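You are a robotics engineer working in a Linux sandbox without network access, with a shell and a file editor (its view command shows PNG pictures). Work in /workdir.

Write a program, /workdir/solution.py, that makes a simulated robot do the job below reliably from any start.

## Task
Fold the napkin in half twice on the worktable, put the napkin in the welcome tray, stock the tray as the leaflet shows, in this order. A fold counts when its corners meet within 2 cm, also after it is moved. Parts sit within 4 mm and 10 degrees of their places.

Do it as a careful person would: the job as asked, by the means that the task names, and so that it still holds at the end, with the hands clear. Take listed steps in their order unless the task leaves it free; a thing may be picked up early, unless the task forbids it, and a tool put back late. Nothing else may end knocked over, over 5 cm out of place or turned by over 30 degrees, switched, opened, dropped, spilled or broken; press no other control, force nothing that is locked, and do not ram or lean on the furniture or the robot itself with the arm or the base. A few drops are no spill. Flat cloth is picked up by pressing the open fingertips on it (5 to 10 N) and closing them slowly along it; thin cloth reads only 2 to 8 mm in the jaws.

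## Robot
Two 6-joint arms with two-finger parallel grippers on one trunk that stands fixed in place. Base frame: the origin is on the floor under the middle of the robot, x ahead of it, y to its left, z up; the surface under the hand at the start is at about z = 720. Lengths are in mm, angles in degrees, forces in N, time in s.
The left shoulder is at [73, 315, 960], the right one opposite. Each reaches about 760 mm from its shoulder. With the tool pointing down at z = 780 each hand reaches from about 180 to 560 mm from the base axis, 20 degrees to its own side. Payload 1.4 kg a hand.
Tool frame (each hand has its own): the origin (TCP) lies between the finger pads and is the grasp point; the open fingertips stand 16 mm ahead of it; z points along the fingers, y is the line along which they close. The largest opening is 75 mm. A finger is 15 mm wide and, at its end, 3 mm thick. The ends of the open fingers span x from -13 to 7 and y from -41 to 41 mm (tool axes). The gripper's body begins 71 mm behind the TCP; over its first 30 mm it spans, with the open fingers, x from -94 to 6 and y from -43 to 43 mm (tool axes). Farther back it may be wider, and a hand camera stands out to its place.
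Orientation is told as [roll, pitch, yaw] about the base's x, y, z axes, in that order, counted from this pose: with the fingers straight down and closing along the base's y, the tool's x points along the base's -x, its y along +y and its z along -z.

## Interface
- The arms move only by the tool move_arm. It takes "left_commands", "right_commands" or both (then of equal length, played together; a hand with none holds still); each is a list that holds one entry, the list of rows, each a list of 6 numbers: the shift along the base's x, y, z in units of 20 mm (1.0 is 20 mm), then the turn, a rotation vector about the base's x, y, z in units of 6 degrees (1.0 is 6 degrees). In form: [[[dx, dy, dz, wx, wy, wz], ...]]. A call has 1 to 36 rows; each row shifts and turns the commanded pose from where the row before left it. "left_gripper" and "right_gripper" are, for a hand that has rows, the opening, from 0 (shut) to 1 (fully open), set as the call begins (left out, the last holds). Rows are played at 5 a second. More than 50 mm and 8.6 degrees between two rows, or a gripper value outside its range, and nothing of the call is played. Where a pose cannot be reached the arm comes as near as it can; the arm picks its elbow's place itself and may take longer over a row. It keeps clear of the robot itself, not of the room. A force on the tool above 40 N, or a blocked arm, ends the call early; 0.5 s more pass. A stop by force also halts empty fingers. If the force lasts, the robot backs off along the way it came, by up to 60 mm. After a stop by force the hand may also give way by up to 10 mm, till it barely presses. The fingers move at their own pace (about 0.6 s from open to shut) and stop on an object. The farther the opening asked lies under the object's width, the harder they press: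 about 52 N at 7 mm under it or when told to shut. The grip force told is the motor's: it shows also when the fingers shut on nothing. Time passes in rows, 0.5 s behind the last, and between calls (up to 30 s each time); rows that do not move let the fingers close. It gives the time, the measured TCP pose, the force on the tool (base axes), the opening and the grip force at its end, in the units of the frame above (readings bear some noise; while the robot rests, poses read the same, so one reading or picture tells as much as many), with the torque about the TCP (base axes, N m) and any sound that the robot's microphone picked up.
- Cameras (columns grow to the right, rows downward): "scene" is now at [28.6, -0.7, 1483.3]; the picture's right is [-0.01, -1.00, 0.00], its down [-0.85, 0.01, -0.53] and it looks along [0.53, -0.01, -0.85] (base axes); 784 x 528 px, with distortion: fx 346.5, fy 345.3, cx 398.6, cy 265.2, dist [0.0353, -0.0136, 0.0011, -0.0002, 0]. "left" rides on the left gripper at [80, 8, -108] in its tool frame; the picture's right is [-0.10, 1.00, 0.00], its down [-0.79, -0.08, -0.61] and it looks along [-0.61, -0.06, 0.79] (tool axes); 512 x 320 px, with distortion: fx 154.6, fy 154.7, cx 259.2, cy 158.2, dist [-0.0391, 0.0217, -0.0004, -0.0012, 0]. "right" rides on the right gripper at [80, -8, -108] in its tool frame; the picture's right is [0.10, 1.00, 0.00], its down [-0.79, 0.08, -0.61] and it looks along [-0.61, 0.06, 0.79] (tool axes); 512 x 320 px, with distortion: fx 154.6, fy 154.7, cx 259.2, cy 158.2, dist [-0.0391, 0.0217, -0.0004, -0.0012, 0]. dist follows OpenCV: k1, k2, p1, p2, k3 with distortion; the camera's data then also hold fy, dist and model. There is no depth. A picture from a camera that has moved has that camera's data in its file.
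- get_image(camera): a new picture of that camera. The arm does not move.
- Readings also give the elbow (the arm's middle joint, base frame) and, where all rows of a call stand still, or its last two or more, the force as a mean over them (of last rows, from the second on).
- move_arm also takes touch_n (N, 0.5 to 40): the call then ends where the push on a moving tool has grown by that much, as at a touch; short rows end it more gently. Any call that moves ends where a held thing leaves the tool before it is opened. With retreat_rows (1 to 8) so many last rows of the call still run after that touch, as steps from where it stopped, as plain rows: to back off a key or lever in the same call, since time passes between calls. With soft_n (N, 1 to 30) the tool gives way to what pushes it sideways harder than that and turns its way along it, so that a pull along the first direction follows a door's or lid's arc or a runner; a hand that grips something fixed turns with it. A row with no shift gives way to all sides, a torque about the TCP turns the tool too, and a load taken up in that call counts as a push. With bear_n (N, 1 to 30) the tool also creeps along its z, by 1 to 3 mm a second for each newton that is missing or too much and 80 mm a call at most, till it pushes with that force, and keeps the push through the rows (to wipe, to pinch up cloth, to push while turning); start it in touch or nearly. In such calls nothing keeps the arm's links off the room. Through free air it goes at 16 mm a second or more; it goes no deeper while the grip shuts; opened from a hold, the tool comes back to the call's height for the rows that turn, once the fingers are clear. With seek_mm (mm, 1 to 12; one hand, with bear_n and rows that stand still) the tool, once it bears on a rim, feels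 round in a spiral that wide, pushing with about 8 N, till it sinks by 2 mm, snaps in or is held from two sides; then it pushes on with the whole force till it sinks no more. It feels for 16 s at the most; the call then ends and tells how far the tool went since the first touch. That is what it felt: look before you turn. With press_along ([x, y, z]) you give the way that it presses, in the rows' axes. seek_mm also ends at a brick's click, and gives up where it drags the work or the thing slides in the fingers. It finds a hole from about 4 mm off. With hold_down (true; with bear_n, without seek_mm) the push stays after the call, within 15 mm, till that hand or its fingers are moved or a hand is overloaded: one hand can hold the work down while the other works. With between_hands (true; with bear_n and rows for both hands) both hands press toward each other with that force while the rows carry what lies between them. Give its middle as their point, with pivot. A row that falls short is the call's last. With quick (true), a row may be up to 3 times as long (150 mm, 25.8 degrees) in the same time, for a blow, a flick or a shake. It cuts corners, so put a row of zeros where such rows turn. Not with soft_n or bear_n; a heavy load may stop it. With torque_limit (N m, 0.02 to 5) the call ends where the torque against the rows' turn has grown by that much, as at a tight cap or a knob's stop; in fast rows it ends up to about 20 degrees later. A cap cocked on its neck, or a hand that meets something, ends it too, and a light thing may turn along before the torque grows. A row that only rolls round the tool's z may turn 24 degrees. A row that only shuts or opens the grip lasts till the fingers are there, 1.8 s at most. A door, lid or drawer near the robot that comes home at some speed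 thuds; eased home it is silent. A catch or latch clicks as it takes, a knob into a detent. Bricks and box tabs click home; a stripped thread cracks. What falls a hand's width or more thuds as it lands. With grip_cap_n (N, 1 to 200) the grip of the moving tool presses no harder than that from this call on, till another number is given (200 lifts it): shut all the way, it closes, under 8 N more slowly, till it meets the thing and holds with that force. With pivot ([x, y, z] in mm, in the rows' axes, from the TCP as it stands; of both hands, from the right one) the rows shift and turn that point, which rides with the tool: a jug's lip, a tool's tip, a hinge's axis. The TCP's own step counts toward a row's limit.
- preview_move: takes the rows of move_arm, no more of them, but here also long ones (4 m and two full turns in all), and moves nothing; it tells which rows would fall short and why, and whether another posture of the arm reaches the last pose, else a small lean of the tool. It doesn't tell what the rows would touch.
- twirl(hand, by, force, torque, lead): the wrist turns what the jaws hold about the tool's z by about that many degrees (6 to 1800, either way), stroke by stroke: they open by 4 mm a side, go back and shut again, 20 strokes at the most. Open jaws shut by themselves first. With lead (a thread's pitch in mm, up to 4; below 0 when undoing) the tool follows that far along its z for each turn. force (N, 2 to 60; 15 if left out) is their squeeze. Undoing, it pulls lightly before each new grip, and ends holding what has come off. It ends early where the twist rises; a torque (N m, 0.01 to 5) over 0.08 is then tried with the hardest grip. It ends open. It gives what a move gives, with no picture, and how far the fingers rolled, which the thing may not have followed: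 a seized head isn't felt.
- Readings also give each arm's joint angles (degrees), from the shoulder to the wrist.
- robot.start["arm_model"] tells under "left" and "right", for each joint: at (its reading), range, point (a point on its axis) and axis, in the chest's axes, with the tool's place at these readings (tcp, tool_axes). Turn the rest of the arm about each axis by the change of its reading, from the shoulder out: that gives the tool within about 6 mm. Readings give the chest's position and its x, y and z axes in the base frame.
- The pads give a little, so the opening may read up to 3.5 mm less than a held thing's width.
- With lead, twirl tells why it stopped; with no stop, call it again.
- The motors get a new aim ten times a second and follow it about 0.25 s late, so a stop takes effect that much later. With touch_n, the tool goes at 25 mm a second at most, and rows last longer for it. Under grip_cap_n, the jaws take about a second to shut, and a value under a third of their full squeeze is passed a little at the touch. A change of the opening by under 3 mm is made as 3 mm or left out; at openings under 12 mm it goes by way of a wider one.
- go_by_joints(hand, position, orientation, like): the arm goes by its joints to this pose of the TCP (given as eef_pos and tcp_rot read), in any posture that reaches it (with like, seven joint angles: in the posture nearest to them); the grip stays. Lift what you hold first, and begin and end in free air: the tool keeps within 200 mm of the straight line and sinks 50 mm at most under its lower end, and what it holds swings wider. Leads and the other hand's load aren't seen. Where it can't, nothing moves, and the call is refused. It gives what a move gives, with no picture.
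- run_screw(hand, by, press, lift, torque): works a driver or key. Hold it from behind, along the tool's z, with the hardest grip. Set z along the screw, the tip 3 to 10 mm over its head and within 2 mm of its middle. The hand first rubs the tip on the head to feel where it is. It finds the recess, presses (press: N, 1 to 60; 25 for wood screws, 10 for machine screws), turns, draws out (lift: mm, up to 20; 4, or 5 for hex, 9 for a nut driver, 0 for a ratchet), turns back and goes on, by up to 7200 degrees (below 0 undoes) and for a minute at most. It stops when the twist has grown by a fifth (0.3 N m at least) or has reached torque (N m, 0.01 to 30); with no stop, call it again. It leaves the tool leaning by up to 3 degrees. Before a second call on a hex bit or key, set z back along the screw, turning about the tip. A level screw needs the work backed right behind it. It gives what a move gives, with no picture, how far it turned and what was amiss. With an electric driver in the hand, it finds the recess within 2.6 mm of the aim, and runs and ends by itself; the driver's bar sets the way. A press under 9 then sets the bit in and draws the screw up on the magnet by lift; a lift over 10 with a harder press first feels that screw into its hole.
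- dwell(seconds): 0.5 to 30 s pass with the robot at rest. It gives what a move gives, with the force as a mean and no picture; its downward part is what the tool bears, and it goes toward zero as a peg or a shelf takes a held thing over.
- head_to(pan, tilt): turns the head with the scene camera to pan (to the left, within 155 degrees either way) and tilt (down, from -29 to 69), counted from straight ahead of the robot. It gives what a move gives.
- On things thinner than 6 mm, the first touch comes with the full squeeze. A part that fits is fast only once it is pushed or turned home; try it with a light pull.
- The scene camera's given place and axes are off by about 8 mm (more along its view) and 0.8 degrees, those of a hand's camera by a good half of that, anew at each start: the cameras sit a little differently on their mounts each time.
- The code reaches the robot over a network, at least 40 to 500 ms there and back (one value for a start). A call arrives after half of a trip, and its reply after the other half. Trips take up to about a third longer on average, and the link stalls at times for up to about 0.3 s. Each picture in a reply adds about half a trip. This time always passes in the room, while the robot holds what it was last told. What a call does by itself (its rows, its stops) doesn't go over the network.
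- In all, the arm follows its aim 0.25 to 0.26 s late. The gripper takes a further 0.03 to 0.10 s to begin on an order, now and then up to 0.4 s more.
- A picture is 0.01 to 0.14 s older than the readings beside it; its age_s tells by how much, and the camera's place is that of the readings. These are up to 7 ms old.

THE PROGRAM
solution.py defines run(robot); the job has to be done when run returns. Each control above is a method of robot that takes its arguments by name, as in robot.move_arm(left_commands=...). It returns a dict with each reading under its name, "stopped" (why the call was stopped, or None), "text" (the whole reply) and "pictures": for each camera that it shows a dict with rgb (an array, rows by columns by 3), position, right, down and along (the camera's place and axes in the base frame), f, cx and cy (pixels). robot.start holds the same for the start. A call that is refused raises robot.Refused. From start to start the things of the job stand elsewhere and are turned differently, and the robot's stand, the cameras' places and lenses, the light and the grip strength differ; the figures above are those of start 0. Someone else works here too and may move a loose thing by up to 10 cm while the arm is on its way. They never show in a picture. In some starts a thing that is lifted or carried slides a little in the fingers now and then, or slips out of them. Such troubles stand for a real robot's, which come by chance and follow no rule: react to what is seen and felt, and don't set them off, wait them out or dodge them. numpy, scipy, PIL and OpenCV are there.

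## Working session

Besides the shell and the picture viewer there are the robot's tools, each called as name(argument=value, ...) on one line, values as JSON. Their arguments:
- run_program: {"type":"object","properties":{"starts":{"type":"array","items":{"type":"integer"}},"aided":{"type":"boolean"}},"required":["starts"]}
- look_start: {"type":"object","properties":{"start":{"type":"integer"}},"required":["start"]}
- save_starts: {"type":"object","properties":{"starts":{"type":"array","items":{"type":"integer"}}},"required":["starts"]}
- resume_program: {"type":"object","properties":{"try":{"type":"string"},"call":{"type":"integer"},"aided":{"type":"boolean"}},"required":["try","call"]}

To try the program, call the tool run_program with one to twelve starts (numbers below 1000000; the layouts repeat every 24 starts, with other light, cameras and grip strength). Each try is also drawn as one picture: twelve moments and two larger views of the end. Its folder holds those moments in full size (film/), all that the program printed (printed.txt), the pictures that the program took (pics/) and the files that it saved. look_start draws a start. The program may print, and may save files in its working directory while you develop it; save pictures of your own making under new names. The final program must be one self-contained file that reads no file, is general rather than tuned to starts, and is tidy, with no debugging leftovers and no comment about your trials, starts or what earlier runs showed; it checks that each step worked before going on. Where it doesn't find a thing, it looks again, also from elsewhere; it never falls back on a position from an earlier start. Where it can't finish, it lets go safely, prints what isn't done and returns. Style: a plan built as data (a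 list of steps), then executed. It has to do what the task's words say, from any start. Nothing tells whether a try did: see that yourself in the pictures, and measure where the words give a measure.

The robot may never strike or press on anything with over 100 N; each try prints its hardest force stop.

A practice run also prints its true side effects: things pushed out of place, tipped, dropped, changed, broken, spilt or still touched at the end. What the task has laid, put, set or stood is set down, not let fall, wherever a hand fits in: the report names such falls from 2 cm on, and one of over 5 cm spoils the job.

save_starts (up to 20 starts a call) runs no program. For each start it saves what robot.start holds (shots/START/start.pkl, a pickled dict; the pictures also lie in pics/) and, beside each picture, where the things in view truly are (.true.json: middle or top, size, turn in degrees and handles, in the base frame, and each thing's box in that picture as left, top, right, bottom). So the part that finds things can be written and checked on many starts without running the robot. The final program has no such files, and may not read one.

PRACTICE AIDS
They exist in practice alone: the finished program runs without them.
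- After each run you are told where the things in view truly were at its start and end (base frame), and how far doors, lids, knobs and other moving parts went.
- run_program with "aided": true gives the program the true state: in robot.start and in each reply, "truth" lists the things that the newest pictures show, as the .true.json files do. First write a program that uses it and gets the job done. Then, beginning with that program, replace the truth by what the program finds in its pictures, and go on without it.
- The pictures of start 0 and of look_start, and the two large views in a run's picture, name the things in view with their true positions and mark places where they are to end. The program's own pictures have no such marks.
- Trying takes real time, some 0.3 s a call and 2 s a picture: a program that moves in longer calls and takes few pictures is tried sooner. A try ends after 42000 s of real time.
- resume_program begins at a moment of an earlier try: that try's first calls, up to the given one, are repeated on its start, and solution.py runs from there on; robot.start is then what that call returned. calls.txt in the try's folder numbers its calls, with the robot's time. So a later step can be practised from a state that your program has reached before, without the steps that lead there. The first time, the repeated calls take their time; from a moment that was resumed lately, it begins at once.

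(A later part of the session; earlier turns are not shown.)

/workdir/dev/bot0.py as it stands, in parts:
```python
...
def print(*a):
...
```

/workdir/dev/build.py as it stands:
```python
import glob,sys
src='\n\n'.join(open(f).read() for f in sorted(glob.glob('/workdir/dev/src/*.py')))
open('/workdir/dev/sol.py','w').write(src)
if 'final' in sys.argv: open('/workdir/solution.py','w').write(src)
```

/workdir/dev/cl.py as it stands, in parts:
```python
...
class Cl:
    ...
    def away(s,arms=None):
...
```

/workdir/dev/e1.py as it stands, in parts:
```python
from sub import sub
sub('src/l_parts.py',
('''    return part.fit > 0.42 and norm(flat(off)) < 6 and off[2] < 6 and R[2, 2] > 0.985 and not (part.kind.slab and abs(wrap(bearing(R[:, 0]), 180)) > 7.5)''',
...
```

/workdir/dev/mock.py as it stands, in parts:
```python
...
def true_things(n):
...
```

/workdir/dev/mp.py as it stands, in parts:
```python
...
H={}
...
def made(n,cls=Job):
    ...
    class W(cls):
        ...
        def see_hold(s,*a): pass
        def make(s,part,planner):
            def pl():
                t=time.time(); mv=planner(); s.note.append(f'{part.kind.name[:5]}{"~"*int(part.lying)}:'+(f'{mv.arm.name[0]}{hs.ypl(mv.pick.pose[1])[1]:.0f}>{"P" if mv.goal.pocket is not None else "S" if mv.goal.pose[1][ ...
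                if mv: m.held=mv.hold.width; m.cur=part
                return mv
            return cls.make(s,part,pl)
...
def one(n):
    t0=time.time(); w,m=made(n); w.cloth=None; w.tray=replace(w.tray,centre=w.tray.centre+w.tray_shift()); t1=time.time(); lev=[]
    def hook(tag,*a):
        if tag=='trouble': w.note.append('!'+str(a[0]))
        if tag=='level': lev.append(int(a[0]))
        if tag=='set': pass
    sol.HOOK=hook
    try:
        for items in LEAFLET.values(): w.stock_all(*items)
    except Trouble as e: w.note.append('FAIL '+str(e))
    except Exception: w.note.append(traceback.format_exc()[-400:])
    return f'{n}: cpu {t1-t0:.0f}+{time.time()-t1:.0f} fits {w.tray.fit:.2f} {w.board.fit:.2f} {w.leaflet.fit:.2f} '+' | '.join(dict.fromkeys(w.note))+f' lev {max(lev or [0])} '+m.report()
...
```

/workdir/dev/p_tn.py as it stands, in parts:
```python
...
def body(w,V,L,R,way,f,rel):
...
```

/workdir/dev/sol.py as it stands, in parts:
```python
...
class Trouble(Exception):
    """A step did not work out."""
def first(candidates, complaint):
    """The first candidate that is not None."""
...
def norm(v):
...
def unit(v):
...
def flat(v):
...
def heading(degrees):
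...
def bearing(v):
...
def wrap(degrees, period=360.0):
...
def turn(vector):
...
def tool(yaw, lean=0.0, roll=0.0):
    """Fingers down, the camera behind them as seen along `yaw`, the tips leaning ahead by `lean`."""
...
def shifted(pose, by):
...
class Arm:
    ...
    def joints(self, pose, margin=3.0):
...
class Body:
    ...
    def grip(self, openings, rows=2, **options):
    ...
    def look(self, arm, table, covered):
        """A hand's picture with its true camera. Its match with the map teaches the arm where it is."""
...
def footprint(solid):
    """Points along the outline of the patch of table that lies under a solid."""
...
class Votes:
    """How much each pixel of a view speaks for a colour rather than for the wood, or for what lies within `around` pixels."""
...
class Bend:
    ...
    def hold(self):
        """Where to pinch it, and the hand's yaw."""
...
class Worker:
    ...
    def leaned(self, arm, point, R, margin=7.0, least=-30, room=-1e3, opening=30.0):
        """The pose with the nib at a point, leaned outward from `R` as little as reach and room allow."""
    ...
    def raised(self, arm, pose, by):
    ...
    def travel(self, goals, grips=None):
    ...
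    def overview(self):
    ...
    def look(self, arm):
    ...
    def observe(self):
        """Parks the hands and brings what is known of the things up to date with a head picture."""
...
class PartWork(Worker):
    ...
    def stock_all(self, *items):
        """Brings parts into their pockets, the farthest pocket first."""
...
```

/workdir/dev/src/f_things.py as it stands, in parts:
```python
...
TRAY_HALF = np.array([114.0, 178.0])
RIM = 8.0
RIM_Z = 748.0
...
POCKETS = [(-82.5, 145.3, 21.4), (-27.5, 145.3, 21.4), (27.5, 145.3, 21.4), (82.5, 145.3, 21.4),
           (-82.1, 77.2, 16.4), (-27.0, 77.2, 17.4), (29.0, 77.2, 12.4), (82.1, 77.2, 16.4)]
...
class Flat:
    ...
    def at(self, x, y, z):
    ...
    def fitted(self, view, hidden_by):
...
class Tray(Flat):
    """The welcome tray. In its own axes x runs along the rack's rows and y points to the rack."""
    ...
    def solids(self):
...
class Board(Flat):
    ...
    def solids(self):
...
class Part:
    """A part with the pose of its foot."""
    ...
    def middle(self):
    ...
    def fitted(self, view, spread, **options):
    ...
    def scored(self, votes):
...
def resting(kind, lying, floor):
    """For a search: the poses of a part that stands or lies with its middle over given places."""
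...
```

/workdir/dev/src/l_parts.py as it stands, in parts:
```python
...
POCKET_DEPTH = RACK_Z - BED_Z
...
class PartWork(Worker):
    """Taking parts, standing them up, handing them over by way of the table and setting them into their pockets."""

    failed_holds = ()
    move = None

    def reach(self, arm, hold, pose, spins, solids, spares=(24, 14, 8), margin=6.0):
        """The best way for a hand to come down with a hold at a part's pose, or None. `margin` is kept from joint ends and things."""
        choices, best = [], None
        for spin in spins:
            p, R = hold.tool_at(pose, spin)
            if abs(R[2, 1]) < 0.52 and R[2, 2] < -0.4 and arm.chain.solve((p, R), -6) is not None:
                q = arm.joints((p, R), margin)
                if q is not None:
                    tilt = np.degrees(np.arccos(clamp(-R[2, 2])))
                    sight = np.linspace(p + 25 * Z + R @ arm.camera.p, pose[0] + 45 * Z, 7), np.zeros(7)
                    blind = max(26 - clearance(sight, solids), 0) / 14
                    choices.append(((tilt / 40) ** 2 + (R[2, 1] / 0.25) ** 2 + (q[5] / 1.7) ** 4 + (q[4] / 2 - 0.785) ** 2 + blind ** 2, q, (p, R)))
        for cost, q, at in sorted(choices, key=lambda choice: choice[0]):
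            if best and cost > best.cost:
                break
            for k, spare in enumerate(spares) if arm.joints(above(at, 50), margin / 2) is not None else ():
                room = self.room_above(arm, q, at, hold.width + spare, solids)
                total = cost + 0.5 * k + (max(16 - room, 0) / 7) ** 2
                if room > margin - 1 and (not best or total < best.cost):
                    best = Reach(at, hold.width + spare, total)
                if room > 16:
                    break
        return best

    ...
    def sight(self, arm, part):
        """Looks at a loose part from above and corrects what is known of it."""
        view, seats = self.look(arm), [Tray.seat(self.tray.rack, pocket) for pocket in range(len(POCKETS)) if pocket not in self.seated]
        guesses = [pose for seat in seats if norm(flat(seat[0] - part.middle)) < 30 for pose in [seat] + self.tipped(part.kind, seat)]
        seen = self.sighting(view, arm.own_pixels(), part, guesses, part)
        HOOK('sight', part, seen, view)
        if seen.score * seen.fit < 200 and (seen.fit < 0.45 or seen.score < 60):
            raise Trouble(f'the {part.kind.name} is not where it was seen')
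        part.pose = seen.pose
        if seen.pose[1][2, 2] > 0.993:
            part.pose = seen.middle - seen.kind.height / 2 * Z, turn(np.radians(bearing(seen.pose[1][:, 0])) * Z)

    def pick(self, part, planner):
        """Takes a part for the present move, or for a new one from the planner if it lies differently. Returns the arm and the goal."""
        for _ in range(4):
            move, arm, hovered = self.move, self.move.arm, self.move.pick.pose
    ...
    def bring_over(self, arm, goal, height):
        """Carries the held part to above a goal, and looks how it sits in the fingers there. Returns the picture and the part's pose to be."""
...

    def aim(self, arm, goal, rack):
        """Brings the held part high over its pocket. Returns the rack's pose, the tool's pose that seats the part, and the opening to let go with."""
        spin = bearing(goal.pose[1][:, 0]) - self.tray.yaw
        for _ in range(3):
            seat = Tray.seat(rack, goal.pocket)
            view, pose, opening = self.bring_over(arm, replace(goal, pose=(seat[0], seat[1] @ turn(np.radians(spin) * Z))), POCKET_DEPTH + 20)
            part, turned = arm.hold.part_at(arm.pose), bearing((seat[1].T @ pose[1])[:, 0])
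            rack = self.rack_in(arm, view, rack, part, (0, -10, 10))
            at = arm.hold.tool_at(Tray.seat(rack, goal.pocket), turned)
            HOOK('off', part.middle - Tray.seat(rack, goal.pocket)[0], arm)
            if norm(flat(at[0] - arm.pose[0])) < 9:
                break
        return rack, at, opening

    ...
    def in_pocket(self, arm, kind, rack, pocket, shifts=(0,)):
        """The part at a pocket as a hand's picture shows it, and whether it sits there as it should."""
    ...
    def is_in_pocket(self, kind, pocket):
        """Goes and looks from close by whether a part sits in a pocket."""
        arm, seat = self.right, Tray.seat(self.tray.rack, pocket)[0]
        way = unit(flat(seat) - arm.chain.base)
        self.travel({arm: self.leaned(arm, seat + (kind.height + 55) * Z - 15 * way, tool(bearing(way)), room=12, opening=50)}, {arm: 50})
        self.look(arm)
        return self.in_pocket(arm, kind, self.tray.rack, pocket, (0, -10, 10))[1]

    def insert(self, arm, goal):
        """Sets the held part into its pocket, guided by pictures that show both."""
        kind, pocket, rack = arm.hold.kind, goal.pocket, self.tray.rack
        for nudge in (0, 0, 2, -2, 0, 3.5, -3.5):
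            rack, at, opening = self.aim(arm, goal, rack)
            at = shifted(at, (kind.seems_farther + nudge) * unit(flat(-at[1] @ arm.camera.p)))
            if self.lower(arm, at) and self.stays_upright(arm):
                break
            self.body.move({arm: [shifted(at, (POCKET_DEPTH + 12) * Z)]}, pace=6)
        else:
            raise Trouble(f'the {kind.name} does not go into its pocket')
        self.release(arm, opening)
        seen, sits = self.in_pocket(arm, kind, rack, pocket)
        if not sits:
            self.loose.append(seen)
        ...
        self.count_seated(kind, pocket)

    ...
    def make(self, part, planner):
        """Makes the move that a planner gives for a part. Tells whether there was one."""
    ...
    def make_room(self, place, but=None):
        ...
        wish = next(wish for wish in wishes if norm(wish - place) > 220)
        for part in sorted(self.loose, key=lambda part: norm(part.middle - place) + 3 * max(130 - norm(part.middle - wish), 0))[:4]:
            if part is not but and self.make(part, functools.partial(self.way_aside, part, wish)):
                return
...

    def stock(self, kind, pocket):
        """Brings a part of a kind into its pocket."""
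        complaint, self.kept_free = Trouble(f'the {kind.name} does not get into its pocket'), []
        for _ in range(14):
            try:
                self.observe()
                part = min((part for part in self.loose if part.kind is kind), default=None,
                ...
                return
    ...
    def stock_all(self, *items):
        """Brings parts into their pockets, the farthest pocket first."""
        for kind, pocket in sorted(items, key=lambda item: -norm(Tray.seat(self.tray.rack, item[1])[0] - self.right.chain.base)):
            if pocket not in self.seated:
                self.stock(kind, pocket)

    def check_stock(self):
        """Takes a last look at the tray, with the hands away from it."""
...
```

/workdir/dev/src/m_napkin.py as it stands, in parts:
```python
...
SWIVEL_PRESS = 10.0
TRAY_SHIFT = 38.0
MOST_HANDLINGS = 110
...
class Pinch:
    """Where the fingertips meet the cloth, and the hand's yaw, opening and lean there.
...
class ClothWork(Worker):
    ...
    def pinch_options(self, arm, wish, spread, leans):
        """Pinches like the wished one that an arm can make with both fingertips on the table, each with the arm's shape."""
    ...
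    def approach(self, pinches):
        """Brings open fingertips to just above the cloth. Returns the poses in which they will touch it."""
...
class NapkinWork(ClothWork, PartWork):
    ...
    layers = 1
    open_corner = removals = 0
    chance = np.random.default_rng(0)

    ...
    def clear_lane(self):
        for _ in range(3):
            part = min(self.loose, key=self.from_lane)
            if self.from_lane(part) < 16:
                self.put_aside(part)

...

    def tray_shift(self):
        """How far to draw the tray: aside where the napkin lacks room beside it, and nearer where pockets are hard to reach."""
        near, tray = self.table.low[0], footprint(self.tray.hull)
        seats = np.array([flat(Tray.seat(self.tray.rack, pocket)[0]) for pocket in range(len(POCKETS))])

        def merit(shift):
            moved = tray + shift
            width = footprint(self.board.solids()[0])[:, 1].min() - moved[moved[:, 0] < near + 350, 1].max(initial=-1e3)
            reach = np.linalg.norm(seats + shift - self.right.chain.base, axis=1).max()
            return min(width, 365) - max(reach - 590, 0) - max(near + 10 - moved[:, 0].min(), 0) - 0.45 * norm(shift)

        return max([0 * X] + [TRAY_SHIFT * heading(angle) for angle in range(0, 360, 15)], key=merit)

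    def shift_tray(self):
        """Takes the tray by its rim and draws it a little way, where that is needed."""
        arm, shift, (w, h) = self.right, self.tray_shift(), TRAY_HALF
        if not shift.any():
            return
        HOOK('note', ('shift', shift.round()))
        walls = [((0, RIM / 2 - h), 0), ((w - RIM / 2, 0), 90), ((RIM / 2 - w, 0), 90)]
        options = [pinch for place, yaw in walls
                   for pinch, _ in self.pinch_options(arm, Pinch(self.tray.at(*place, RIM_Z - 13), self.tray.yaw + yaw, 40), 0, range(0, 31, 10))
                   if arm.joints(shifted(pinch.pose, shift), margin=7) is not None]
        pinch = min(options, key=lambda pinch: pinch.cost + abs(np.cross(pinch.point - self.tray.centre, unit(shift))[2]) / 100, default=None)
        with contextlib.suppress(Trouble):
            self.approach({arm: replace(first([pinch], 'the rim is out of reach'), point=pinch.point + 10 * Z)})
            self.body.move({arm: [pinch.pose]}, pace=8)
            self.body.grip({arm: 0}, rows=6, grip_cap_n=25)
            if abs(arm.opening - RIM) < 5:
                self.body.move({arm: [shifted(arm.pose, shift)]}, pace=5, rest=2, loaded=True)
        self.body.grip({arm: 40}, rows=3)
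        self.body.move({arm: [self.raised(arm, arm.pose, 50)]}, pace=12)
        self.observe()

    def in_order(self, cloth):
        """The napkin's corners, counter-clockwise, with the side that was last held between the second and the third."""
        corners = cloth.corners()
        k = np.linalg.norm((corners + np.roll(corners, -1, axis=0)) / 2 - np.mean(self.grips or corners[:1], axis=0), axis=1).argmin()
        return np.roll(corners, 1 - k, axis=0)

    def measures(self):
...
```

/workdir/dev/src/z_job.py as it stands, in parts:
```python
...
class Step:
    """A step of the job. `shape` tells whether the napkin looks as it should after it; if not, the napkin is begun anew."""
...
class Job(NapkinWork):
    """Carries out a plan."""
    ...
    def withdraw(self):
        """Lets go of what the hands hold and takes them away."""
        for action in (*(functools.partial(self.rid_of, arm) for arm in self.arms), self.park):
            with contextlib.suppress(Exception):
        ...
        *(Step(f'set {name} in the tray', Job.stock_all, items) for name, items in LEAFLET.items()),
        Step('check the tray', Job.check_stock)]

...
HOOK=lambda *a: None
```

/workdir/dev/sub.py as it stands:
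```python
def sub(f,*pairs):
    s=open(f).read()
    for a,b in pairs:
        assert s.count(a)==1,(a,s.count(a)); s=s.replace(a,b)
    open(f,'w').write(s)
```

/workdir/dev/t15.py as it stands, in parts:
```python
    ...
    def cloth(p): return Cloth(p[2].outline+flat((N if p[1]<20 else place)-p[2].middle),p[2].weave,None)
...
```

```bash
cd /workdir/dev; sed -n 185,215p ../runs/085_start939/log.txt | grep -v -E "look|level|inhand|grip" | cut -c1-170; grep -n -E "^HEART" -A4 src/e_models.py | cut -c1-200; grep -n -A26 "^def close_sighting" src/*.py | cut -d- -f3- | cut -c1-190;  grep -n -A14 "^def resting" src/*.py | cut -d- -f3- | cut -c1-190; grep -n -A42 "^def find_parts" src/*.py | cut -d- -f3- | cut -c1-190
```

```text
[254 684s 849r] SEATED bell
[254 684s 849r] SAVED before6 after call 254
[257 689s 856r] OBSERVE cpu 1.3 tray [ 0.5 -0.9] 0.2 [484.0, -378.0] 124.0
[259 699s 869r] SIGHT heart err [ 0.4  0.4 -3.7] tilt 102/99 moved [ 2.   1.  -3.5] score 1234 fit 0.66
[261 705s 874r] TROUBLE no hand can take the heart ['stock', 'make', 'pick', 'first']
[264 709s 880r] OBSERVE cpu 1.2 tray [ 0.6 -0.9] 0.3 [484.0, -378.0] 124.0
[266 716s 887r] SIGHT cup err [ 0.3  0.5 -0.7] tilt 0/0 moved [-0.2  0.6 -0.7] score 1011 fit 0.66
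[269 722s 892r] PICK left cup ypl [20.7 -0.   0. ] w 35 pad 0.0 open 59 cost 0.0 err [-0.1  0.1  0.4] goal None [369.8   1.6 720. ]
[274 738s 914r]   SET [-0.9  1.8 -1.3] F [ 1.2 -1.1  7. ]
[279 750s 927r] OBSERVE cpu 1.3 tray [ 0.6 -0.9] 0.3 [484.0, -378.0] 124.0
[281 757s 935r] SIGHT cup err [-0.1  0.1 -0.6] tilt 0/0 moved [-0.6 -0.7 -0.6] score 818 fit 0.64
[285 765s 942r] PICK left cup ypl [11.2 -0.   0. ] w 35 pad 0.0 open 59 cost 0.7 err [-1.7 -0.4 -2.1] goal None [305.8 -78.4 720. ]
[290 782s 965r]   SET [-4.8  6.5 -0.1] F [-0.3 -1.2  6. ]
[295 795s 979r] OBSERVE cpu 1.2 tray [ 0.6 -1. ] 0.2 [484.0, -378.0] 124.0
[297 804s 988r] SIGHT cup err [ 1.   1.1 -1.7] tilt 2/0 moved [-2.1  0.6 -1.7] score 1176 fit 0.73
[301 812s 994r] PICK right cup ypl [47. -0.  0.] w 35 pad 0.0 open 59 cost 0.7 err [-0.8 -1.3 -0.5] goal None [305.8 -78.4 720. ]
251:HEART = Kind('heart', [(0, 0, 'peg'), (0, 11, 'peg'), (22, 11, 'peg'), (22, 0, 'peg')], (14.5, 99),
252-             [(46, 9, 0), (48, 38, 90), (12, 22, 90)], (LOBE + [(-x, z) for x, z in LOBE[-2:0:-1]], 9.0, 'red'))
253-
254-
255-def nudged(pose, step):
src/f_things.py:246:def close_sighting(votes, expected, guesses, floor, hand):
    """A part near where it is expected, or like one of some guesses, in a hand's picture in which the pixels `hand` are hidden."""
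    view, kind, found = votes.view, expected.kind, []
    guessed = sorted((Part(kind, pose).scored(votes) for pose in guesses), key=lambda part: -part.score)[:3]
    for part in sightings(votes, kind, expected.middle, floor, 20, 4) + [expected] + guessed:
        middle, (foot, R) = part.middle, part.pose
        tries = [part.pose]
        if abs(R[2, 2]) > 0.98 and not kind.slab and kind.height < 60:
            tries.append((2 * middle - foot, R * [1, -1, -1]))
        if abs(R[2, 2]) < 0.35:
            spins = [turn(np.radians(a) * Z) for a in (-20, 20, 160, 180, 200)]
            tries += [resting(kind, True, floor)(middle[None], bearing((spin @ R)[:, 0])) for spin in spins]
        for p, R in tries:
            guess = Part(kind, (p.ravel(), R))
            for spread in ([4, 4, 1.0, 1, 1, 10], [2, 2, 2, 4, 4, 4]):
                guess = guess.fitted(view, np.array(spread), reaches=(4, 3, 2, 1.5), hidden_by=hand)
                found.append(guess.scored(votes))
    return max(found, key=lambda part: part.score * part.fit ** 2 * (1 - 0.5 * abs(part.pose[1][2, 2]) * math.hypot(*part.pose[1][2, :2]))
               * (1 - 0.2 * (part.pose[1][2, 2] < -0.7)))


def silhouette(view, solids):
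    """The pixels that solids cover."""
    mask = np.zeros(view.rgb.shape[:2], np.uint8)
    for solid in solids:
        cv2.fillConvexPoly(mask, cv2.convexHull(np.round(view.project(solid.corners())).astype(np.int32)), 1)
    return mask > 0
src/f_things.py:228:def resting(kind, lying, floor):
    """For a search: the poses of a part that stands or lies with its middle over given places."""
    def posed(places, yaw):
        R = turn(np.radians(yaw) * Z) @ turn(np.radians(lying * kind.rest[1]) * X)
        return places * [1, 1, 0] - flat(R[:, 2]) * kind.height / 2 + (floor(places) + lying * kind.rest[0])[:, None] * Z, R
    return posed


def sightings(votes, kind, middle, floor, reach, step):
    """A part near a point, once standing and once lying."""
    view, found = votes.view, []
    for lying, yaws in ((False, range(0, 180, 30) if kind.slab else [0]), (True, range(0, 360, 20))):
        start = flat(view.on_plane(view.project(middle), floor(middle) + (kind.rest[0] if lying else kind.height / 2)))
        part = Part(kind, votes.search(kind, resting(kind, lying, floor), start, reach, step, yaws, EDGE_WIDTH)[1])
        found.append(part.fitted(view, np.array([2, 2, 0.1, 0.1, 0.1, 3]), reaches=(1.5, 1.5)).scored(votes))
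src/f_things.py:275:def find_parts(votes, table, floor, kinds, known):
    """The best sighting for each of the kinds in a head picture, so that no two claim the same spot.

    A kind is searched for unless its `known` parts still show where they were.
    """
    points = table.points[:300, 20:-10] + [-20, 0, 26]
    choices = [replace(part, score=part.fitted(votes.view, np.array([2, 2, 0.1, 0.1, 0.1, 3]), reaches=(1.5, 1.5)).scored(votes).score)
               for part in known]
    for kind in dict.fromkeys(kinds):
        if sum(part.kind is kind and part.score > SURE for part in choices) < kinds.count(kind):
            for peak in votes.peaks(kind.colours, points, 6 + kind.height / 6, 3 + 3 * kinds.count(kind)):
                choices += sightings(votes, kind, peak, floor, 6 * (2 + kind.height // 40), 6)
    found, wanted = [], list(kinds)
    while wanted:
        choices = [part for part in choices if part.kind in wanted]
        if not choices:
            break
        best = max(choices, key=lambda part: part.score)
        found.append(best)
        wanted.remove(best.kind)
        votes = votes.without(best.pixels(votes.view))
        choices = [part.scored(votes) if norm(part.middle - best.middle) < 130 else part for part in choices]
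    return found
```

```bash
cd /workdir/dev; sed -n 201,250p ../runs/085_start944/log.txt | grep -v -E "look|level" | sed -E 's/ [0-9]+s [0-9]+r//' | cut -c1-130; grep -E "OFF" ../runs/085_start944/log.txt | tail -5 | cut -c1-130
```

```text
[265] PICK right cranberry jar ypl [42.1 45.   0. ] w 40 pad 11.0 open 64 cost 7.8 err [-0.4 -0.1 -0.1] goal 1 [ 628.6 -539.6  726
[266]   grip right 39.2 39.7N nib [358.9   4.4 749.1] [42.1 45.  -0.3] F [0.5 0.1 3.5]
[269]   inhand fit 0.67 shift [ 0.6  1.  -1.1] turn [-0.5  0.9  0.5] err [ 6.6 -3.7 -3.6] tilt 2/2
[269]   rack fit 0.91 [ 5.1 -3.3 -3.3] [ 0.3 -0.8  0.5]
[269]   OFF [-7.7  5.1 55. ] true [-7.3  5.3 32. ] tilt 2
[274]   OVER [-0.4  1.1 11.2] F [-0.6  1.1 -2.5]
[275]   RIM [ 1.4 -2.1  9.8] F [ 0.9 -0.9  0.6]
[276]   DOWN [ 3.3 -4.7  7.9] F [ 0.2 -1.5  3.3]
[281]   OVER [-4.8  6.4 11.4] F [ 3.5 -1.8 -1.7]
[282]   RIM [-6.3  5.3  9.1] F [-2.5  1.3  4.9]
[283]   DOWN [-6.2  5.5  9. ] F [-1.4  0.2  4.2]
[286]   inhand fit 0.60 shift [ 3.4 -1.  -4. ] turn [ 0.6  7.9 -0.6] err [ 5.  -5.1 -2.8] tilt 8/1
[286]   rack fit 0.95 [ 5.3 -3.5 -3.4] [ 0.3 -1.4  0.2]
[286]   OFF [-3.7 -1.8 41.6] true [-0.3 -0.7 18. ] tilt 1
[291]   OVER [-0.   1.5 16.9] F [ 7.5 -4.3 -1.9]
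[292]   RIM [-0.3  0.3  9. ] F [-5.9  2.   0.4]
[293]   DOWN [ 0.6 -0.7  1.7] F [-6.1  3.6  2. ]
[294]   inhand fit 0.66 shift [-1.6  0.3  0.4] turn [-0.  -3.1  0.1] err [  9.8  -8.4 -10.7] tilt 5/9
[294]   KEPT 3 [-1.6  0.3  0.4]
[295]   grip right 56.2 0.0N nib [ 637.8 -543.5  758.7] [23.2 55.6 -1.9] F [-6.5  3.8  1.6]
[297]   rack fit 0.18 [ 3.3 -5.9 -3.3] [ 0.1 -1.3 -0.4]
[298]   grip right 72.4 0.1N nib [ 638.3 -544.3  807.9] [22.7 55.3 -1.3] F [-1.3  1.7 -2.3]
[299] TROUBLE the tray is not where it was seen ['make', 'insert', 'in_pocket', 'rack_in']
[301] OBSERVE cpu 3.0 tray [ 2.7 -1.7] 0.5 [477.0, -518.0] -109.0 cranb 976 [-4.7  0.7  6.5] tilt 0/21
[301] TROUBLE the right hand cannot reach [ 615. -534.  829.] ['stock', 'is_in_pocket', 'leaned']
[302] OBSERVE cpu 2.3 tray [ 2.7 -1.8] 0.5 [477.0, -518.0] -109.0 cranb 970 [-4.7  0.7  6.5] tilt 0/21
[302] TROUBLE the right hand cannot reach [ 615. -534.  829.] ['stock', 'is_in_pocket', 'leaned']
[303] OBSERVE cpu 2.3 tray [ 2.8 -1.8] 0.4 [477.0, -518.0] -109.0 cranb 946 [-4.7  0.7  6.5] tilt 0/21
[303] TROUBLE the right hand cannot reach [ 615. -534.  829.] ['stock', 'is_in_pocket', 'leaned']
[304] OBSERVE cpu 2.2 tray [ 2.7 -1.8] 0.5 [477.0, -518.0] -109.0 cranb 969 [-4.7  0.7  6.5] tilt 0/21
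[304] TROUBLE the right hand cannot reach [ 615. -534.  829.] ['stock', 'is_in_pocket', 'leaned']
[305] OBSERVE cpu 2.2 tray [ 2.7 -1.8] 0.5 [477.0, -518.0] -109.0 cranb 992 [-4.7  0.7  6.5] tilt 0/21
[305] TROUBLE the right hand cannot reach [ 615. -534.  829.] ['stock', 'is_in_pocket', 'leaned']
[306] OBSERVE cpu 2.4 tray [ 2.8 -1.8] 0.5 [477.0, -518.0] -109.0 cranb 968 [-4.7  0.7  6.5] tilt 0/21
[306] TROUBLE the right hand cannot reach [ 615. -534.  829.] ['stock', 'is_in_pocket', 'leaned']
[307] OBSERVE cpu 2.4 tray [ 2.7 -1.7] 0.5 [477.0, -518.0] -109.0 cranb 983 [-4.7  0.7  6.5] tilt 0/21
[307] TROUBLE the right hand cannot reach [ 615. -534.  829.] ['stock', 'is_in_pocket', 'leaned']
[308] OBSERVE cpu 2.4 tray [ 2.8 -1.8] 0.5 [477.0, -518.0] -109.0 cranb 941 [-4.7  0.7  6.5] tilt 0/21
[308] TROUBLE the right hand cannot reach [ 615. -534.  829.] ['stock', 'is_in_pocket', 'leaned']
[309] OBSERVE cpu 2.4 tray [ 2.8 -1.9] 0.6 [477.0, -518.0] -109.0 cranb 972 [-4.7  0.7  6.5] tilt 0/21
[309] TROUBLE the right hand cannot reach [ 615. -534.  829.] ['stock', 'is_in_pocket', 'leaned']
[310] OBSERVE cpu 2.3 tray [ 2.8 -2. ] 0.6 [477.0, -518.0] -109.0 cranb 980 [-4.7  0.7  6.5] tilt 0/21
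[310] TROUBLE the right hand cannot reach [ 615. -534.  829.] ['stock', 'is_in_pocket', 'leaned']
[311] OBSERVE cpu 2.2 tray [ 2.7 -1.8] 0.5 [477.0, -518.0] -109.0 cranb 1005 [-4.7  0.7  6.5] tilt 0/21
[311] TROUBLE the right hand cannot reach [ 615. -534.  829.] ['stock', 'is_in_pocket', 'leaned']
[311] FAIL cranberry jar the right hand cannot reach [ 615. -534.  829.]
[393 969s 1220r]   OFF [-0.1  3.4 60.2] true [-0.8  1.6 33.1] tilt 1 yaw 0
[456 1149s 1423r]   OFF [ 6.5 -3.8 45.1] true [ 7.7 -3.2 24. ] tilt 1
[466 1164s 1445r]   OFF [-4.3  3.2 46.6] true [-3.3  4.8 25. ] tilt 2
[503 1254s 1547r]   OFF [-4.5  9.6 62.2] true [-4.7  9.5 41. ] tilt 0
[505 1257s 1551r]   OFF [-1.   0.7 54.3] true [ 0.3  0.5 32. ] tilt 1
```

```bash
cd /workdir/dev; cp -r src src_old16; python - <<'E'
from sub import sub
sub('src/l_parts.py',
('''    failed_holds = ()
    move = None
''','''    failed_holds = ()
    move = None
    margin = 6.0
'''),
('''        choices, best = [], None
        for spin in spins:''','''        choices, best, margin = [], None, min(margin, self.margin)
        for spin in spins:'''),
('''            part.pose = seen.middle - seen.kind.height / 2 * Z, turn(np.radians(bearing(seen.pose[1][:, 0])) * Z)
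''','''            part.pose = seen.middle - seen.kind.height / 2 * Z, turn(np.radians(bearing(seen.pose[1][:, 0])) * Z)
        elif seen.lying:
            foot, R = resting(part.kind, True, self.floor)(np.array([seen.pose[0], 2 * seen.middle - seen.pose[0]]), 0)
            part.pose = shifted(seen.pose, max(foot[:, 2].min() + R[2, 2] * part.kind.height / 2 - seen.middle[2], 0) * Z)
'''),
('''        for _ in range(3):
            seat = Tray.seat(rack, goal.pocket)
            view, pose, opening = self.bring_over(arm, replace(goal, pose=(seat[0], seat[1] @ turn(np.radians(spin) * Z))), POCKET_DEPTH + 20)
''','''        beside = [kind.height for k, kind in self.seated.items() if norm(Tray.seat(rack, k)[0] - goal.pose[0]) < 62]
        for height in [min(max(beside, default=0), 60)] * bool(beside and rack is not guess) + [POCKET_DEPTH + 20] * 3:
            seat = Tray.seat(rack, goal.pocket)
            view, pose, opening = self.bring_over(arm, replace(goal, pose=(seat[0], seat[1] @ turn(np.radians(spin) * Z))), height)
'''),
('''    def aim(self, arm, goal, rack):
        """Brings the held part high over its pocket. Returns the rack's pose, the tool's pose that seats the part, and the opening to let go with."""
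        spin = bearing(goal.pose[1][:, 0]) - self.tray.yaw
''','''    def aim(self, arm, goal, guess):
        """Brings the held part over its pocket; without a guess at the rack from close by, first above the parts beside it.

        Returns the rack's pose, the tool's pose that seats the part, and the opening to let go with.
        """
        rack, spin = guess or self.tray.rack, bearing(goal.pose[1][:, 0]) - self.tray.yaw
'''),
("min(max(beside, default=0), 60)] * bool(beside and rack is not guess)","52] * (beside and not guess)"),
("[kind.height for k, kind in self.seated.items() if norm(Tray.seat(rack, k)[0] - goal.pose[0]) < 62]","any(norm(Tray.seat(rack, pocket)[0] - goal.pose[0]) < 62 for pocket in self.seated)"),
("            if norm(flat(at[0] - arm.pose[0])) < 9:","            if height < 50 and norm(flat(at[0] - arm.pose[0])) < 9:"),
("arm.hold.kind, goal.pocket, self.tray.rack\n","arm.hold.kind, goal.pocket, None\n"),
('''        """Goes and looks from close by whether a part sits in a pocket."""
        arm, seat = self.right, Tray.seat(self.tray.rack, pocket)[0]
        way = unit(flat(seat) - arm.chain.base)
        self.travel({arm: self.leaned(arm, seat + (kind.height + 55) * Z - 15 * way, tool(bearing(way)), room=12, opening=50)}, {arm: 50})
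        self.look(arm)
        return self.in_pocket(arm, kind, self.tray.rack, pocket, (0, -10, 10))[1]
''','''        """Goes and looks from close by whether a part sits in a pocket; where it does not seem to, from a second place."""
        arm, seat, doubts = self.right, Tray.seat(self.tray.rack, pocket)[0], 0
        way = unit(flat(seat) - arm.chain.base)
        for back, up, yaw in ((15, 55, 0), (35, 45, 25), (50, 35, -20), (70, 45, 0), (95, 45, 10)):
            with contextlib.suppress(Trouble):
                pose = self.leaned(arm, seat + (kind.height + up) * Z - back * way, tool(bearing(way) + yaw), room=12, opening=50)
                self.travel({arm: pose}, {arm: 50})
                self.look(arm)
                if self.in_pocket(arm, kind, self.tray.rack, pocket, (0, -10, 10))[1]:
                    return True
                doubts += 1
            if doubts == 2:
                break
        return False
'''),
('''        for part in sorted(self.loose, key=lambda part: norm(part.middle - place) + 3 * max(130 - norm(part.middle - wish), 0))[:4]:
            if part is not but and self.make(''','''        for part in sorted(self.loose, key=lambda part: norm(part.middle - place) + 3 * max(130 - norm(part.middle - wish), 0))[:4]:
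            if part is not but and norm(part.middle - place) < 200 and self.make('''),
('''        for _ in range(14):
            try:
                self.observe()''','''        for attempt in range(16):
            self.margin = (6.0, 4.0, 2.5, 2.5)[attempt // 4]
            try:
                self.observe()'''),
('''        """Brings parts into their pockets, the farthest pocket first."""
        for kind, pocket in sorted(items, key=lambda item: -norm(Tray.seat(self.tray.rack, item[1])[0] - self.right.chain.base)):
''','''        """Brings parts into a row of pockets; the far end first where the row points away from the arm."""
        start, end = (norm(Tray.seat(self.tray.rack, pocket)[0] - self.right.chain.base) for _, pocket in (items[0], items[-1]))
        for kind, pocket in items[::-1] if end > start + 20 * len(items) else items:
'''))
s=open('src/l_parts.py').read()
s=s[:s.index('    def check_stock')]+'''    def doubtful_pockets(self):
        """The pockets whose parts the head does not see well, or whose parts may have been turned."""
        self.observe()
        view = self.overview()
        votes, spread = Votes(view, self.table, 22), np.array([2, 2, 0.1, 0.1, 0.1, 3])
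        seen = {pocket: Part(kind, Tray.seat(self.tray.rack, pocket)).fitted(view, spread, reaches=(1.5, 1.5)).scored(votes)
                for pocket, kind in self.seated.items()}
        for pocket, part in seen.items():
            HOOK('final', part, pocket)
        return [pocket for pocket, part in seen.items() if part.kind.slab or part.fit < 0.5 or part.score < 280]

    def check_stock(self):
        """Looks whether all parts still sit in their pockets, and sets those in again that do not."""
        for last in (False, False, True):
            amiss = [pocket for pocket in self.doubtful_pockets() if not self.is_in_pocket(self.seated[pocket], pocket)]
            if not amiss:
                return
            if last:
                raise Trouble(f'the {self.seated[amiss[0]].name} does not seem to sit in its pocket')
            for pocket in amiss:
                self.wanted.append(self.seated.pop(pocket))
                self.loose.append(Part(self.wanted[-1], Tray.seat(self.tray.rack, pocket)))
                self.stock(self.wanted[-1], pocket)
'''
open('src/l_parts.py','w').write(s)
s=open('src/m_napkin.py').read()
a,b=s.index('    def tray_shift'),s.index('    def in_order')
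s=s[:a]+'''    def tray_shift(self):
        """How far to draw the tray: aside where the napkin lacks room beside it, and nearer where pockets are hard to reach."""
        (near, right), tray = self.table.low, footprint(self.tray.hull)
        seats = np.array([flat(Tray.seat(self.tray.rack, pocket)[0]) for pocket in range(len(POCKETS))])

        def merit(shift):
            moved = tray + shift
            width = footprint(self.board.solids()[0])[:, 1].min() - moved[moved[:, 0] < near + 350, 1].max(initial=-1e3)
            reach = np.linalg.norm(seats + shift - self.right.chain.base, axis=1).max()
            outside = np.maximum([near + 10, right + 10] - moved[:, :2].min(0), 0).sum()
            effort = 0.45 * min(norm(shift), TRAY_SHIFT) + (norm(shift) > TRAY_SHIFT + 1) * (10 + 0.2 * norm(shift))
            return min(width, 365) - max(reach - 560, 0) - outside - effort

        return max([0 * X] + [by * heading(angle) for by in (TRAY_SHIFT, 70, 100, 130) for angle in range(0, 360, 15)], key=merit)

    def draw_tray(self, goal, spin=0.0):
        """Takes the tray by its rim and draws its middle to a point."""
        arm, tray, (w, h) = self.right, self.tray, TRAY_HALF
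        shift, R = flat(goal - tray.centre), turn(np.radians(spin) * Z)

        def moved(pose):
            return tray.centre + shift + R @ (pose[0] - tray.centre), R @ pose[1]

        def cost(pinch):
            to_cloth = np.linalg.norm(self.cloth.outline - pinch.point, axis=1).min() if self.cloth else np.inf
            return pinch.cost + abs(np.cross(pinch.point - tray.centre, unit(shift))[2]) / 100 + max(35 - to_cloth, 0) / 5

        walls = [((x, RIM / 2 - h), 0) for x in (0, -60, 60)] + [((side * (w - RIM / 2), y), 90) for side in (1, -1) for y in (0, -65, -130)]
        pinch = first(sorted((pinch for place, yaw in walls
                              for pinch, _ in self.pinch_options(arm, Pinch(tray.at(*place, RIM_Z - 11), tray.yaw + yaw, 36), 0, range(0, 41, 10))
                              if arm.joints(moved(pinch.pose), margin=7) is not None), key=cost), 'the rim of the tray is out of reach')
        HOOK('note', ('shift', shift.round(), spin, pinch.point.round(), pinch.lean))
        try:
            self.approach({arm: replace(pinch, point=pinch.point + 10 * Z)})
            self.body.move({arm: [pinch.pose]}, pace=8)
            self.body.grip({arm: 0}, rows=6, grip_cap_n=25)
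            if abs(arm.opening - RIM) < 5:
                self.body.move({arm: [moved(arm.pose)]}, pace=5, rest=2, bear=3 * unit(shift))
        finally:
            self.body.grip({arm: 30}, rows=3)
            self.body.move({arm: [self.raised(arm, arm.pose, 50)]}, pace=12)

    def shift_tray(self):
        """Draws the tray a little way, where that is needed."""
        self.home, goal = self.tray, self.tray.centre + self.tray_shift()
        for _ in range(3):
            if norm(goal - self.tray.centre) > 12:
                with contextlib.suppress(Trouble):
                    self.draw_tray(goal)
                self.observe()

    def return_tray(self):
        """Draws the tray back, if it has gone far from where it stood."""
        for _ in range(6):
            self.observe()
            off, spin = self.tray.centre - self.home.centre, wrap(self.home.yaw - self.tray.yaw)
            if norm(off) + 70 * abs(math.radians(spin)) < 46 and abs(spin) < 20:
                return
            with contextlib.suppress(Trouble):
                self.draw_tray(self.home.centre + 10 * unit(off), np.clip(spin, -15, 15))
        raise Trouble('the tray does not get back to its place')

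'''+s[b:]
s=s.replace("    open_corner = removals = 0\n","    home = None\n    open_corner = removals = 0\n").replace('TRAY_SHIFT = 38.0','TRAY_SHIFT = 36.0')
open('src/m_napkin.py','w').write(s)
sub('src/z_job.py',("        Step('check the tray', Job.check_stock)]","        Step('check the parts in the tray', Job.check_stock),\n        Step('leave the tray where it stood', Job.return_tray)]"))
E
python build.py; sed -n 1,68p src/f_things.py | grep -n -A32 "def find" | cut -c1-200; cat mn.py
```

```text
50:    def find(cls, votes, table, known, hidden_by):
51-        """The thing in a head picture. Where it is `known` and no other place fits clearly better, it stays."""
52-        def posed(places, yaw):
53-            R = turn(np.radians(yaw) * Z)
54-            return places * [1, 1, 0] - R @ flat(cls.KEY), R
55-
56-        still = known and known.fitted(votes.view, hidden_by)
57-        if known and still.fit > 0.8 * known.fit:
58-            return replace(still, fit=known.fit)
59-        middle = votes.peaks([cls.COLOUR], table.points + (cls.KEY[2] - TABLE_Z) * Z, 0.8 * cls.REACH, 1)[0]
60-        poses = [votes.search(cls, posed, middle, cls.REACH, 12, yaws)[1] for yaws in cls.YAWS]
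61-        best = max((cls(p, bearing(R[:, 0])).fitted(votes.view, hidden_by) for p, R in poses), key=lambda thing: thing.fit)
62-        if known:
63-            return best if best.fit > max(still.fit + 0.15, 0.45) else known
64-        if best.fit < 0.45:
65-            raise Trouble(f'the {cls.__name__.lower()} is not seen')
66-        return best
67-
68-
"""mock run of the napkin steps on the stored head pictures"""
from mp import *
def rect(end,way,long,wide):
    n=np.cross(Z,way); k=np.array([end-long*way-wide/2*n,end-wide/2*n,end+wide/2*n,end-long*way+wide/2*n,end-long*way-wide/2*n]); k[:,2]=720
    m=np.r_[0,np.cumsum(np.linalg.norm(np.diff(k,axis=0),axis=1))]; o=resampled(k,m,np.arange(0,m[-1],2))
    s,t=np.meshgrid(np.arange(-long,0,2.),np.arange(-wide/2,wide/2,2.)); s,t=s.ravel(),t.ravel(); P=at_height(end,720)+s[:,None]*way+t[:,None]*n
    return Cloth(o,np.full(len(o),np.exp(4j*np.radians(bearing(way)))),None,P,np.sin(2*np.pi*(s+long/2)/CHECK)+np.sin(2*np.pi*t/CHECK))
def one(n):
    t0=time.time()
    class J(Job):
        def lay(s,lay):
            m.held=1.5; m.cur=None; super().lay(lay); end=lay.slope[-1]; way=unit(flat(end-lay.slope[-2])); ex=next(iter(lay.pinches.values())).exact; s.note.append(f'lay{len(lay.pinches)}{"e"*ex}@{end[:2]}')
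            if not ex: s.cloth=rect(end+8*way,way,285,289) if len(lay.pinches)==2 else rect(end,way,230,200)
            else: s.cloth=rect(end+5*way,way,143,288 if s.layers==1 else 143)
        def shift_tray(s):
            sh=s.tray_shift(); m.held=RIM
            if sh.any(): so=m.solids; m.solids=lambda:[]; super().shift_tray(); m.solids=so; s.note.append(f'shift{sh[:2]} {(nib_of(s.right.pose)-s.tray.centre)[:2]}'); s.tray=replace(s.tray,centre=s.tray.centre+sh)
        def presses(s,stops): s.stops=stops; return super().presses(stops)
        def swivel(s):
            super().swivel(); p,y=s.stops[-1]; way=heading(y); way*=np.sign(way@(s.grips[0]-p)); s.cloth=rect(p+71*way,way,143,288); s.note.append(f'sw@{p[:2]} {y:.0f}')
        def put_in_tray(s):
            m.held=5; super().put_in_tray(); way=unit(flat(s.grips[0]-s.tray.bed)); s.cloth=rect(s.tray.bed+71*way,way,143,143); s.note.append('tray')
    w,m=made(n,J)
    def hook(tag,*a):
        if tag=='trouble':
            w.note.append('!'+str(a[0]))
            if len(w.note)>14: raise KeyboardInterrupt
        if tag=='did' and not a[1]: w.note.append('NO '+a[0].text)
    sol.HOOK=hook
    try: w.carry_out([replace(st,work=getattr(J,st.work.__name__)) for st in PLAN[1:8]]) 
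    except (Trouble,KeyboardInterrupt) as e: w.note.append('FAIL '+str(e))
    except Exception: w.note.append(traceback.format_exc()[-500:])
    return f'{n}: cpu {time.time()-t0:.0f} '+' | '.join(w.note)+' '+m.report()
if __name__=='__main__':
    with Pool(2) as P:
        for r in P.imap(one,[int(a) for a in sys.argv[1:]] or sorted(H)): print(r[:700],flush=True)
```

```bash
cd /workdir/dev; sed -n 36,48p src/f_things.py | cut -c1-200; python - <<'E'
from sub import sub
sub('src/m_napkin.py',('''                self.body.move({arm: [moved(arm.pose)]}, pace=5, rest=2, bear=3 * unit(shift))
''','''                end = moved(arm.pose)
                self.body.move({arm: [end]}, pace=5, rest=2, bear=3 * unit(shift))
                self.tray = replace(tray, centre=tray.centre + shift + flat(arm.pose[0] - end[0]), yaw=tray.yaw + spin)
'''))
sub('src/z_job.py',("for arm in self.arms), self.park):","for arm in self.arms), self.return_tray, self.park):"),
('"""Lets go of what the hands hold and takes them away."""','"""Lets go of what the hands hold, tidies up and takes the hands away."""'))
s=open('mn.py').read(); a,b=s.index("        def shift_tray"),s.index("        def presses"); s=s[:a]+s[b:]
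s=s.replace("143,288 if s.layers==1 else 143)","143 if s.layers==1 else 149,288 if s.layers==1 else 143)"); open('mn.py','w').write(s)
sub('mp.py',("        def make(s,part,planner):","""        def draw_tray(s,goal,spin=0.):
            m.held=RIM; so=m.solids; m.solids=lambda:[]; c=s.tray.centre
            try: cls.draw_tray(s,goal,spin)
            except Trouble as e: s.note.append('!'+str(e)); raise
            finally: m.solids=so
            s.note.append(f'shift{(s.tray.centre-c)[:2]} r{max(norm(flat(Tray.seat(s.tray.rack,k)[0])-s.right.chain.base) for k in range(8)):.0f}')
        def make(s,part,planner):"""),
("w.cloth=None; w.tray=replace(w.tray,centre=w.tray.centre+w.tray_shift());","w.shift_tray(); w.cloth=None;"),
("w.stock_all(*items)\n","w.stock_all(*items)\n        w.note.append('look'+''.join(str(int(w.is_in_pocket(k,p))) for p,k in w.seated.items())); w.return_tray()\n"))
E
python build.py; time python mp.py 1 7 8 9 12 20 22 | sed -E 's/ \| [a-z]+~?:[lr]-?[0-9]+>[SL] c[0-9]+( [0-9]+s)?//g' | cut -c1-420
```

```text
    def at(self, x, y, z):
        return at_height(self.centre + self.axes @ [x, y, 0], z)

    def box(self, left, right, low, high, top):
        return Solid(self.at((left + right) / 2, (low + high) / 2, (TABLE_Z + top) / 2), self.axes,
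                     np.array([right - left, high - low, top - TABLE_Z]) / 2)

    def fitted(self, view, hidden_by):
        edges = self.edges((view.p - self.pose[0]) @ self.axes)
        pose, fit = fit_edges(view, edges, self.pose, np.array([5, 5, 0.1, 0.01, 0.01, 2]), reaches=(3, 2, 1.5, 1.5), hidden_by=hidden_by)
        return type(self)(pose[0], bearing(pose[1][:, 0]), fit)

1: cpu 8+22 fits 0.98 0.82 0.69 shift[-52.  15.] r558 | shift[ 33. -10.] r592 | shift[-32.  10.] r558 | flask:r-10>P c1 | cranb:r-15>P c3 | apric:r-15>P c3 | honey:r20>P c2 | heart:r20>P c1 | bell:r35>P c4 | cup:r-5>P c2 | cup:r5>P c1 | look11111111 | shift[ 59. -16.] r619 lev 150 gap 111  room -1 (right finger vs 6@[ 561. -374.  729.] nib [ 590. -454.  739.] in ['make', 'insert', 'release', 'move']) j3 29 short 0 t 
7: cpu 7+23 fits 1.00 0.89 0.69 shift[-73. 119.] r645 | flask:r30>P c1 | cranb:r-40>P c5 | apric:r40>P c3 | honey:r45>P c5 | heart:r25>P c1 | bell:r35>P c6 | cup:r35>P c3 | cup:r-5>P c2 | !the right hand cannot reach [ 572. -372.  811.] | cup:r25>P c2 | look11111111 | shift[  75. -118.] r761 lev 150 gap 186  room 2 (right finger vs 17@[ 656. -471.  750.] nib [ 665. -520.  774.] in ['make', 'insert', 'release', 'move'
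8: cpu 7+30 fits 0.98 0.77 0.69 shift[-30. 103.] r574 | flask:r25>P c1 | cranb:r-35>P c3 | apric:r-20>P c3 | honey:r30>P c2 | heart:r-5>P c0 | bell:r25>P c2 | cup:r-5>P c2 | cup:r-5>P c1 | look11111111 | shift[  34. -100.] r654 lev 150 gap 202  room -3 (right finger vs 6@[ 563. -476.  729.] nib [ 497. -544.  738.] in ['make', 'insert', 'release', 'move']) j3 28 short 0 t 670
9: cpu 7+18 fits 1.00 0.85 0.70 shift[-48.  17.] r561 | shift[ 25. -15.] r589 | shift[-25.  17.] r561 | flask:r-0>P c0 | honey:r20>P c1 | apric:r25>P c1 | cranb:r5>P c3 | heart:r35>P c3 | bell:r40>P c5 | cup:r20>P c1 | cup:r-5>P c1 | look11111111 | shift[ 50. -22.] r614 lev 150 gap 209  room 2 (left finger vs 17@[446. -43. 744.] nib [441. -35. 754.] in ['make', 'set_down', 'release', 'move']) j3 29 short 0 t 622
12: cpu 7+42 fits 1.00 0.88 0.72 shift[ -3. -44.] r538 | flask:r-15>P c2 | cranb~:NONE 2s | !nothing can be taken out of the way | FAIL nothing can be taken out of the way lev 60 gap 187  room 5  j3 36 short 0 t 149multiprocessing.pool.RemoteTraceback: 
"""
Traceback (most recent call last):
  File "/workdir/dev/mp.py", line 36, in one
    t0=time.time(); w,m=made(n); w.shift_tray(); w.cloth=None; t1=time.time(); lev=[]
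                        ~~~~^^^
  File "/workdir/dev/mp.py", line 32, in made
    w=W(m); w.note=[]; w.wanted=[k for k,_ in STEPS]; w.head=h['view']; w.table=TableMap(h['mid']); w.table.add(w.head,w.table.known); w.find_large_things(w.head); w.table.known&=~w.covered(w.head.p)
                                                                                                                                       ~~~~~~~~~~~~~~~~~~~^^^^^^^^
  File "/workdir/dev/sol.py", line 1792, in find_large_things
    self.leaflet, self.board, self.tray = leaflet, Board.find(votes, self.table, self.board, behind), Tray.find(votes, self.table, self.tray, behind)
                                                   ~~~~~~~~~~^^^^^^^^^^^^^^^^^^^^^^^^^^^^^^^^^^^^^^^
  File "/workdir/dev/sol.py", line 1198, in find
    raise Trouble(f'the {cls.__name__.lower()} is not seen')
sol.Trouble: the board is not seen
"""

The above exception was the direct cause of the following exception:

Traceback (most recent call last):
  File "/workdir/dev/mp.py", line 50, in <module>
    for r in P.imap(one,[int(a) for a in sys.argv[1:]] or sorted(H)): print(r[:900],flush=True)
             ~~~~~~^^^^^^^^^^^^^^^^^^^^^^^^^^^^^^^^^^^^^^^^^^^^^^^^^
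sol.Trouble: the board is not seen

real	1m44.609s
user	3m22.864s
sys	0m1.407s
```

```bash
cd /workdir/dev; python - <<'E'
from mp import *
w,m=made(12)
for p in w.loose: print(p.kind.name,p.middle,p.lying,round(p.score))
print([(t['name'],t['centre']) for t in true_things(12) if 'cranb' in t['name']])
cv2.imwrite('a.png',np.hstack([H[n]['view'].rgb[100:400,150:650] for n in (12,20)])[...,::-1])
E
```

```text
flask [741. 454. 740.] True 3246
honey jar [556. 340. 753.] False 2151
apricot jar [401. 309. 753.] False 2011
cup [663. 368. 751.] False 1208
cup [465. 434. 751.] False 1105
bell [483. 335. 757.] False 899
heart [591. 457. 759.] False 858
cranberry jar [ 425. -412.  740.] True -77
[('cranberry jam jar', [662.0, 263.0, 740.0])]
```

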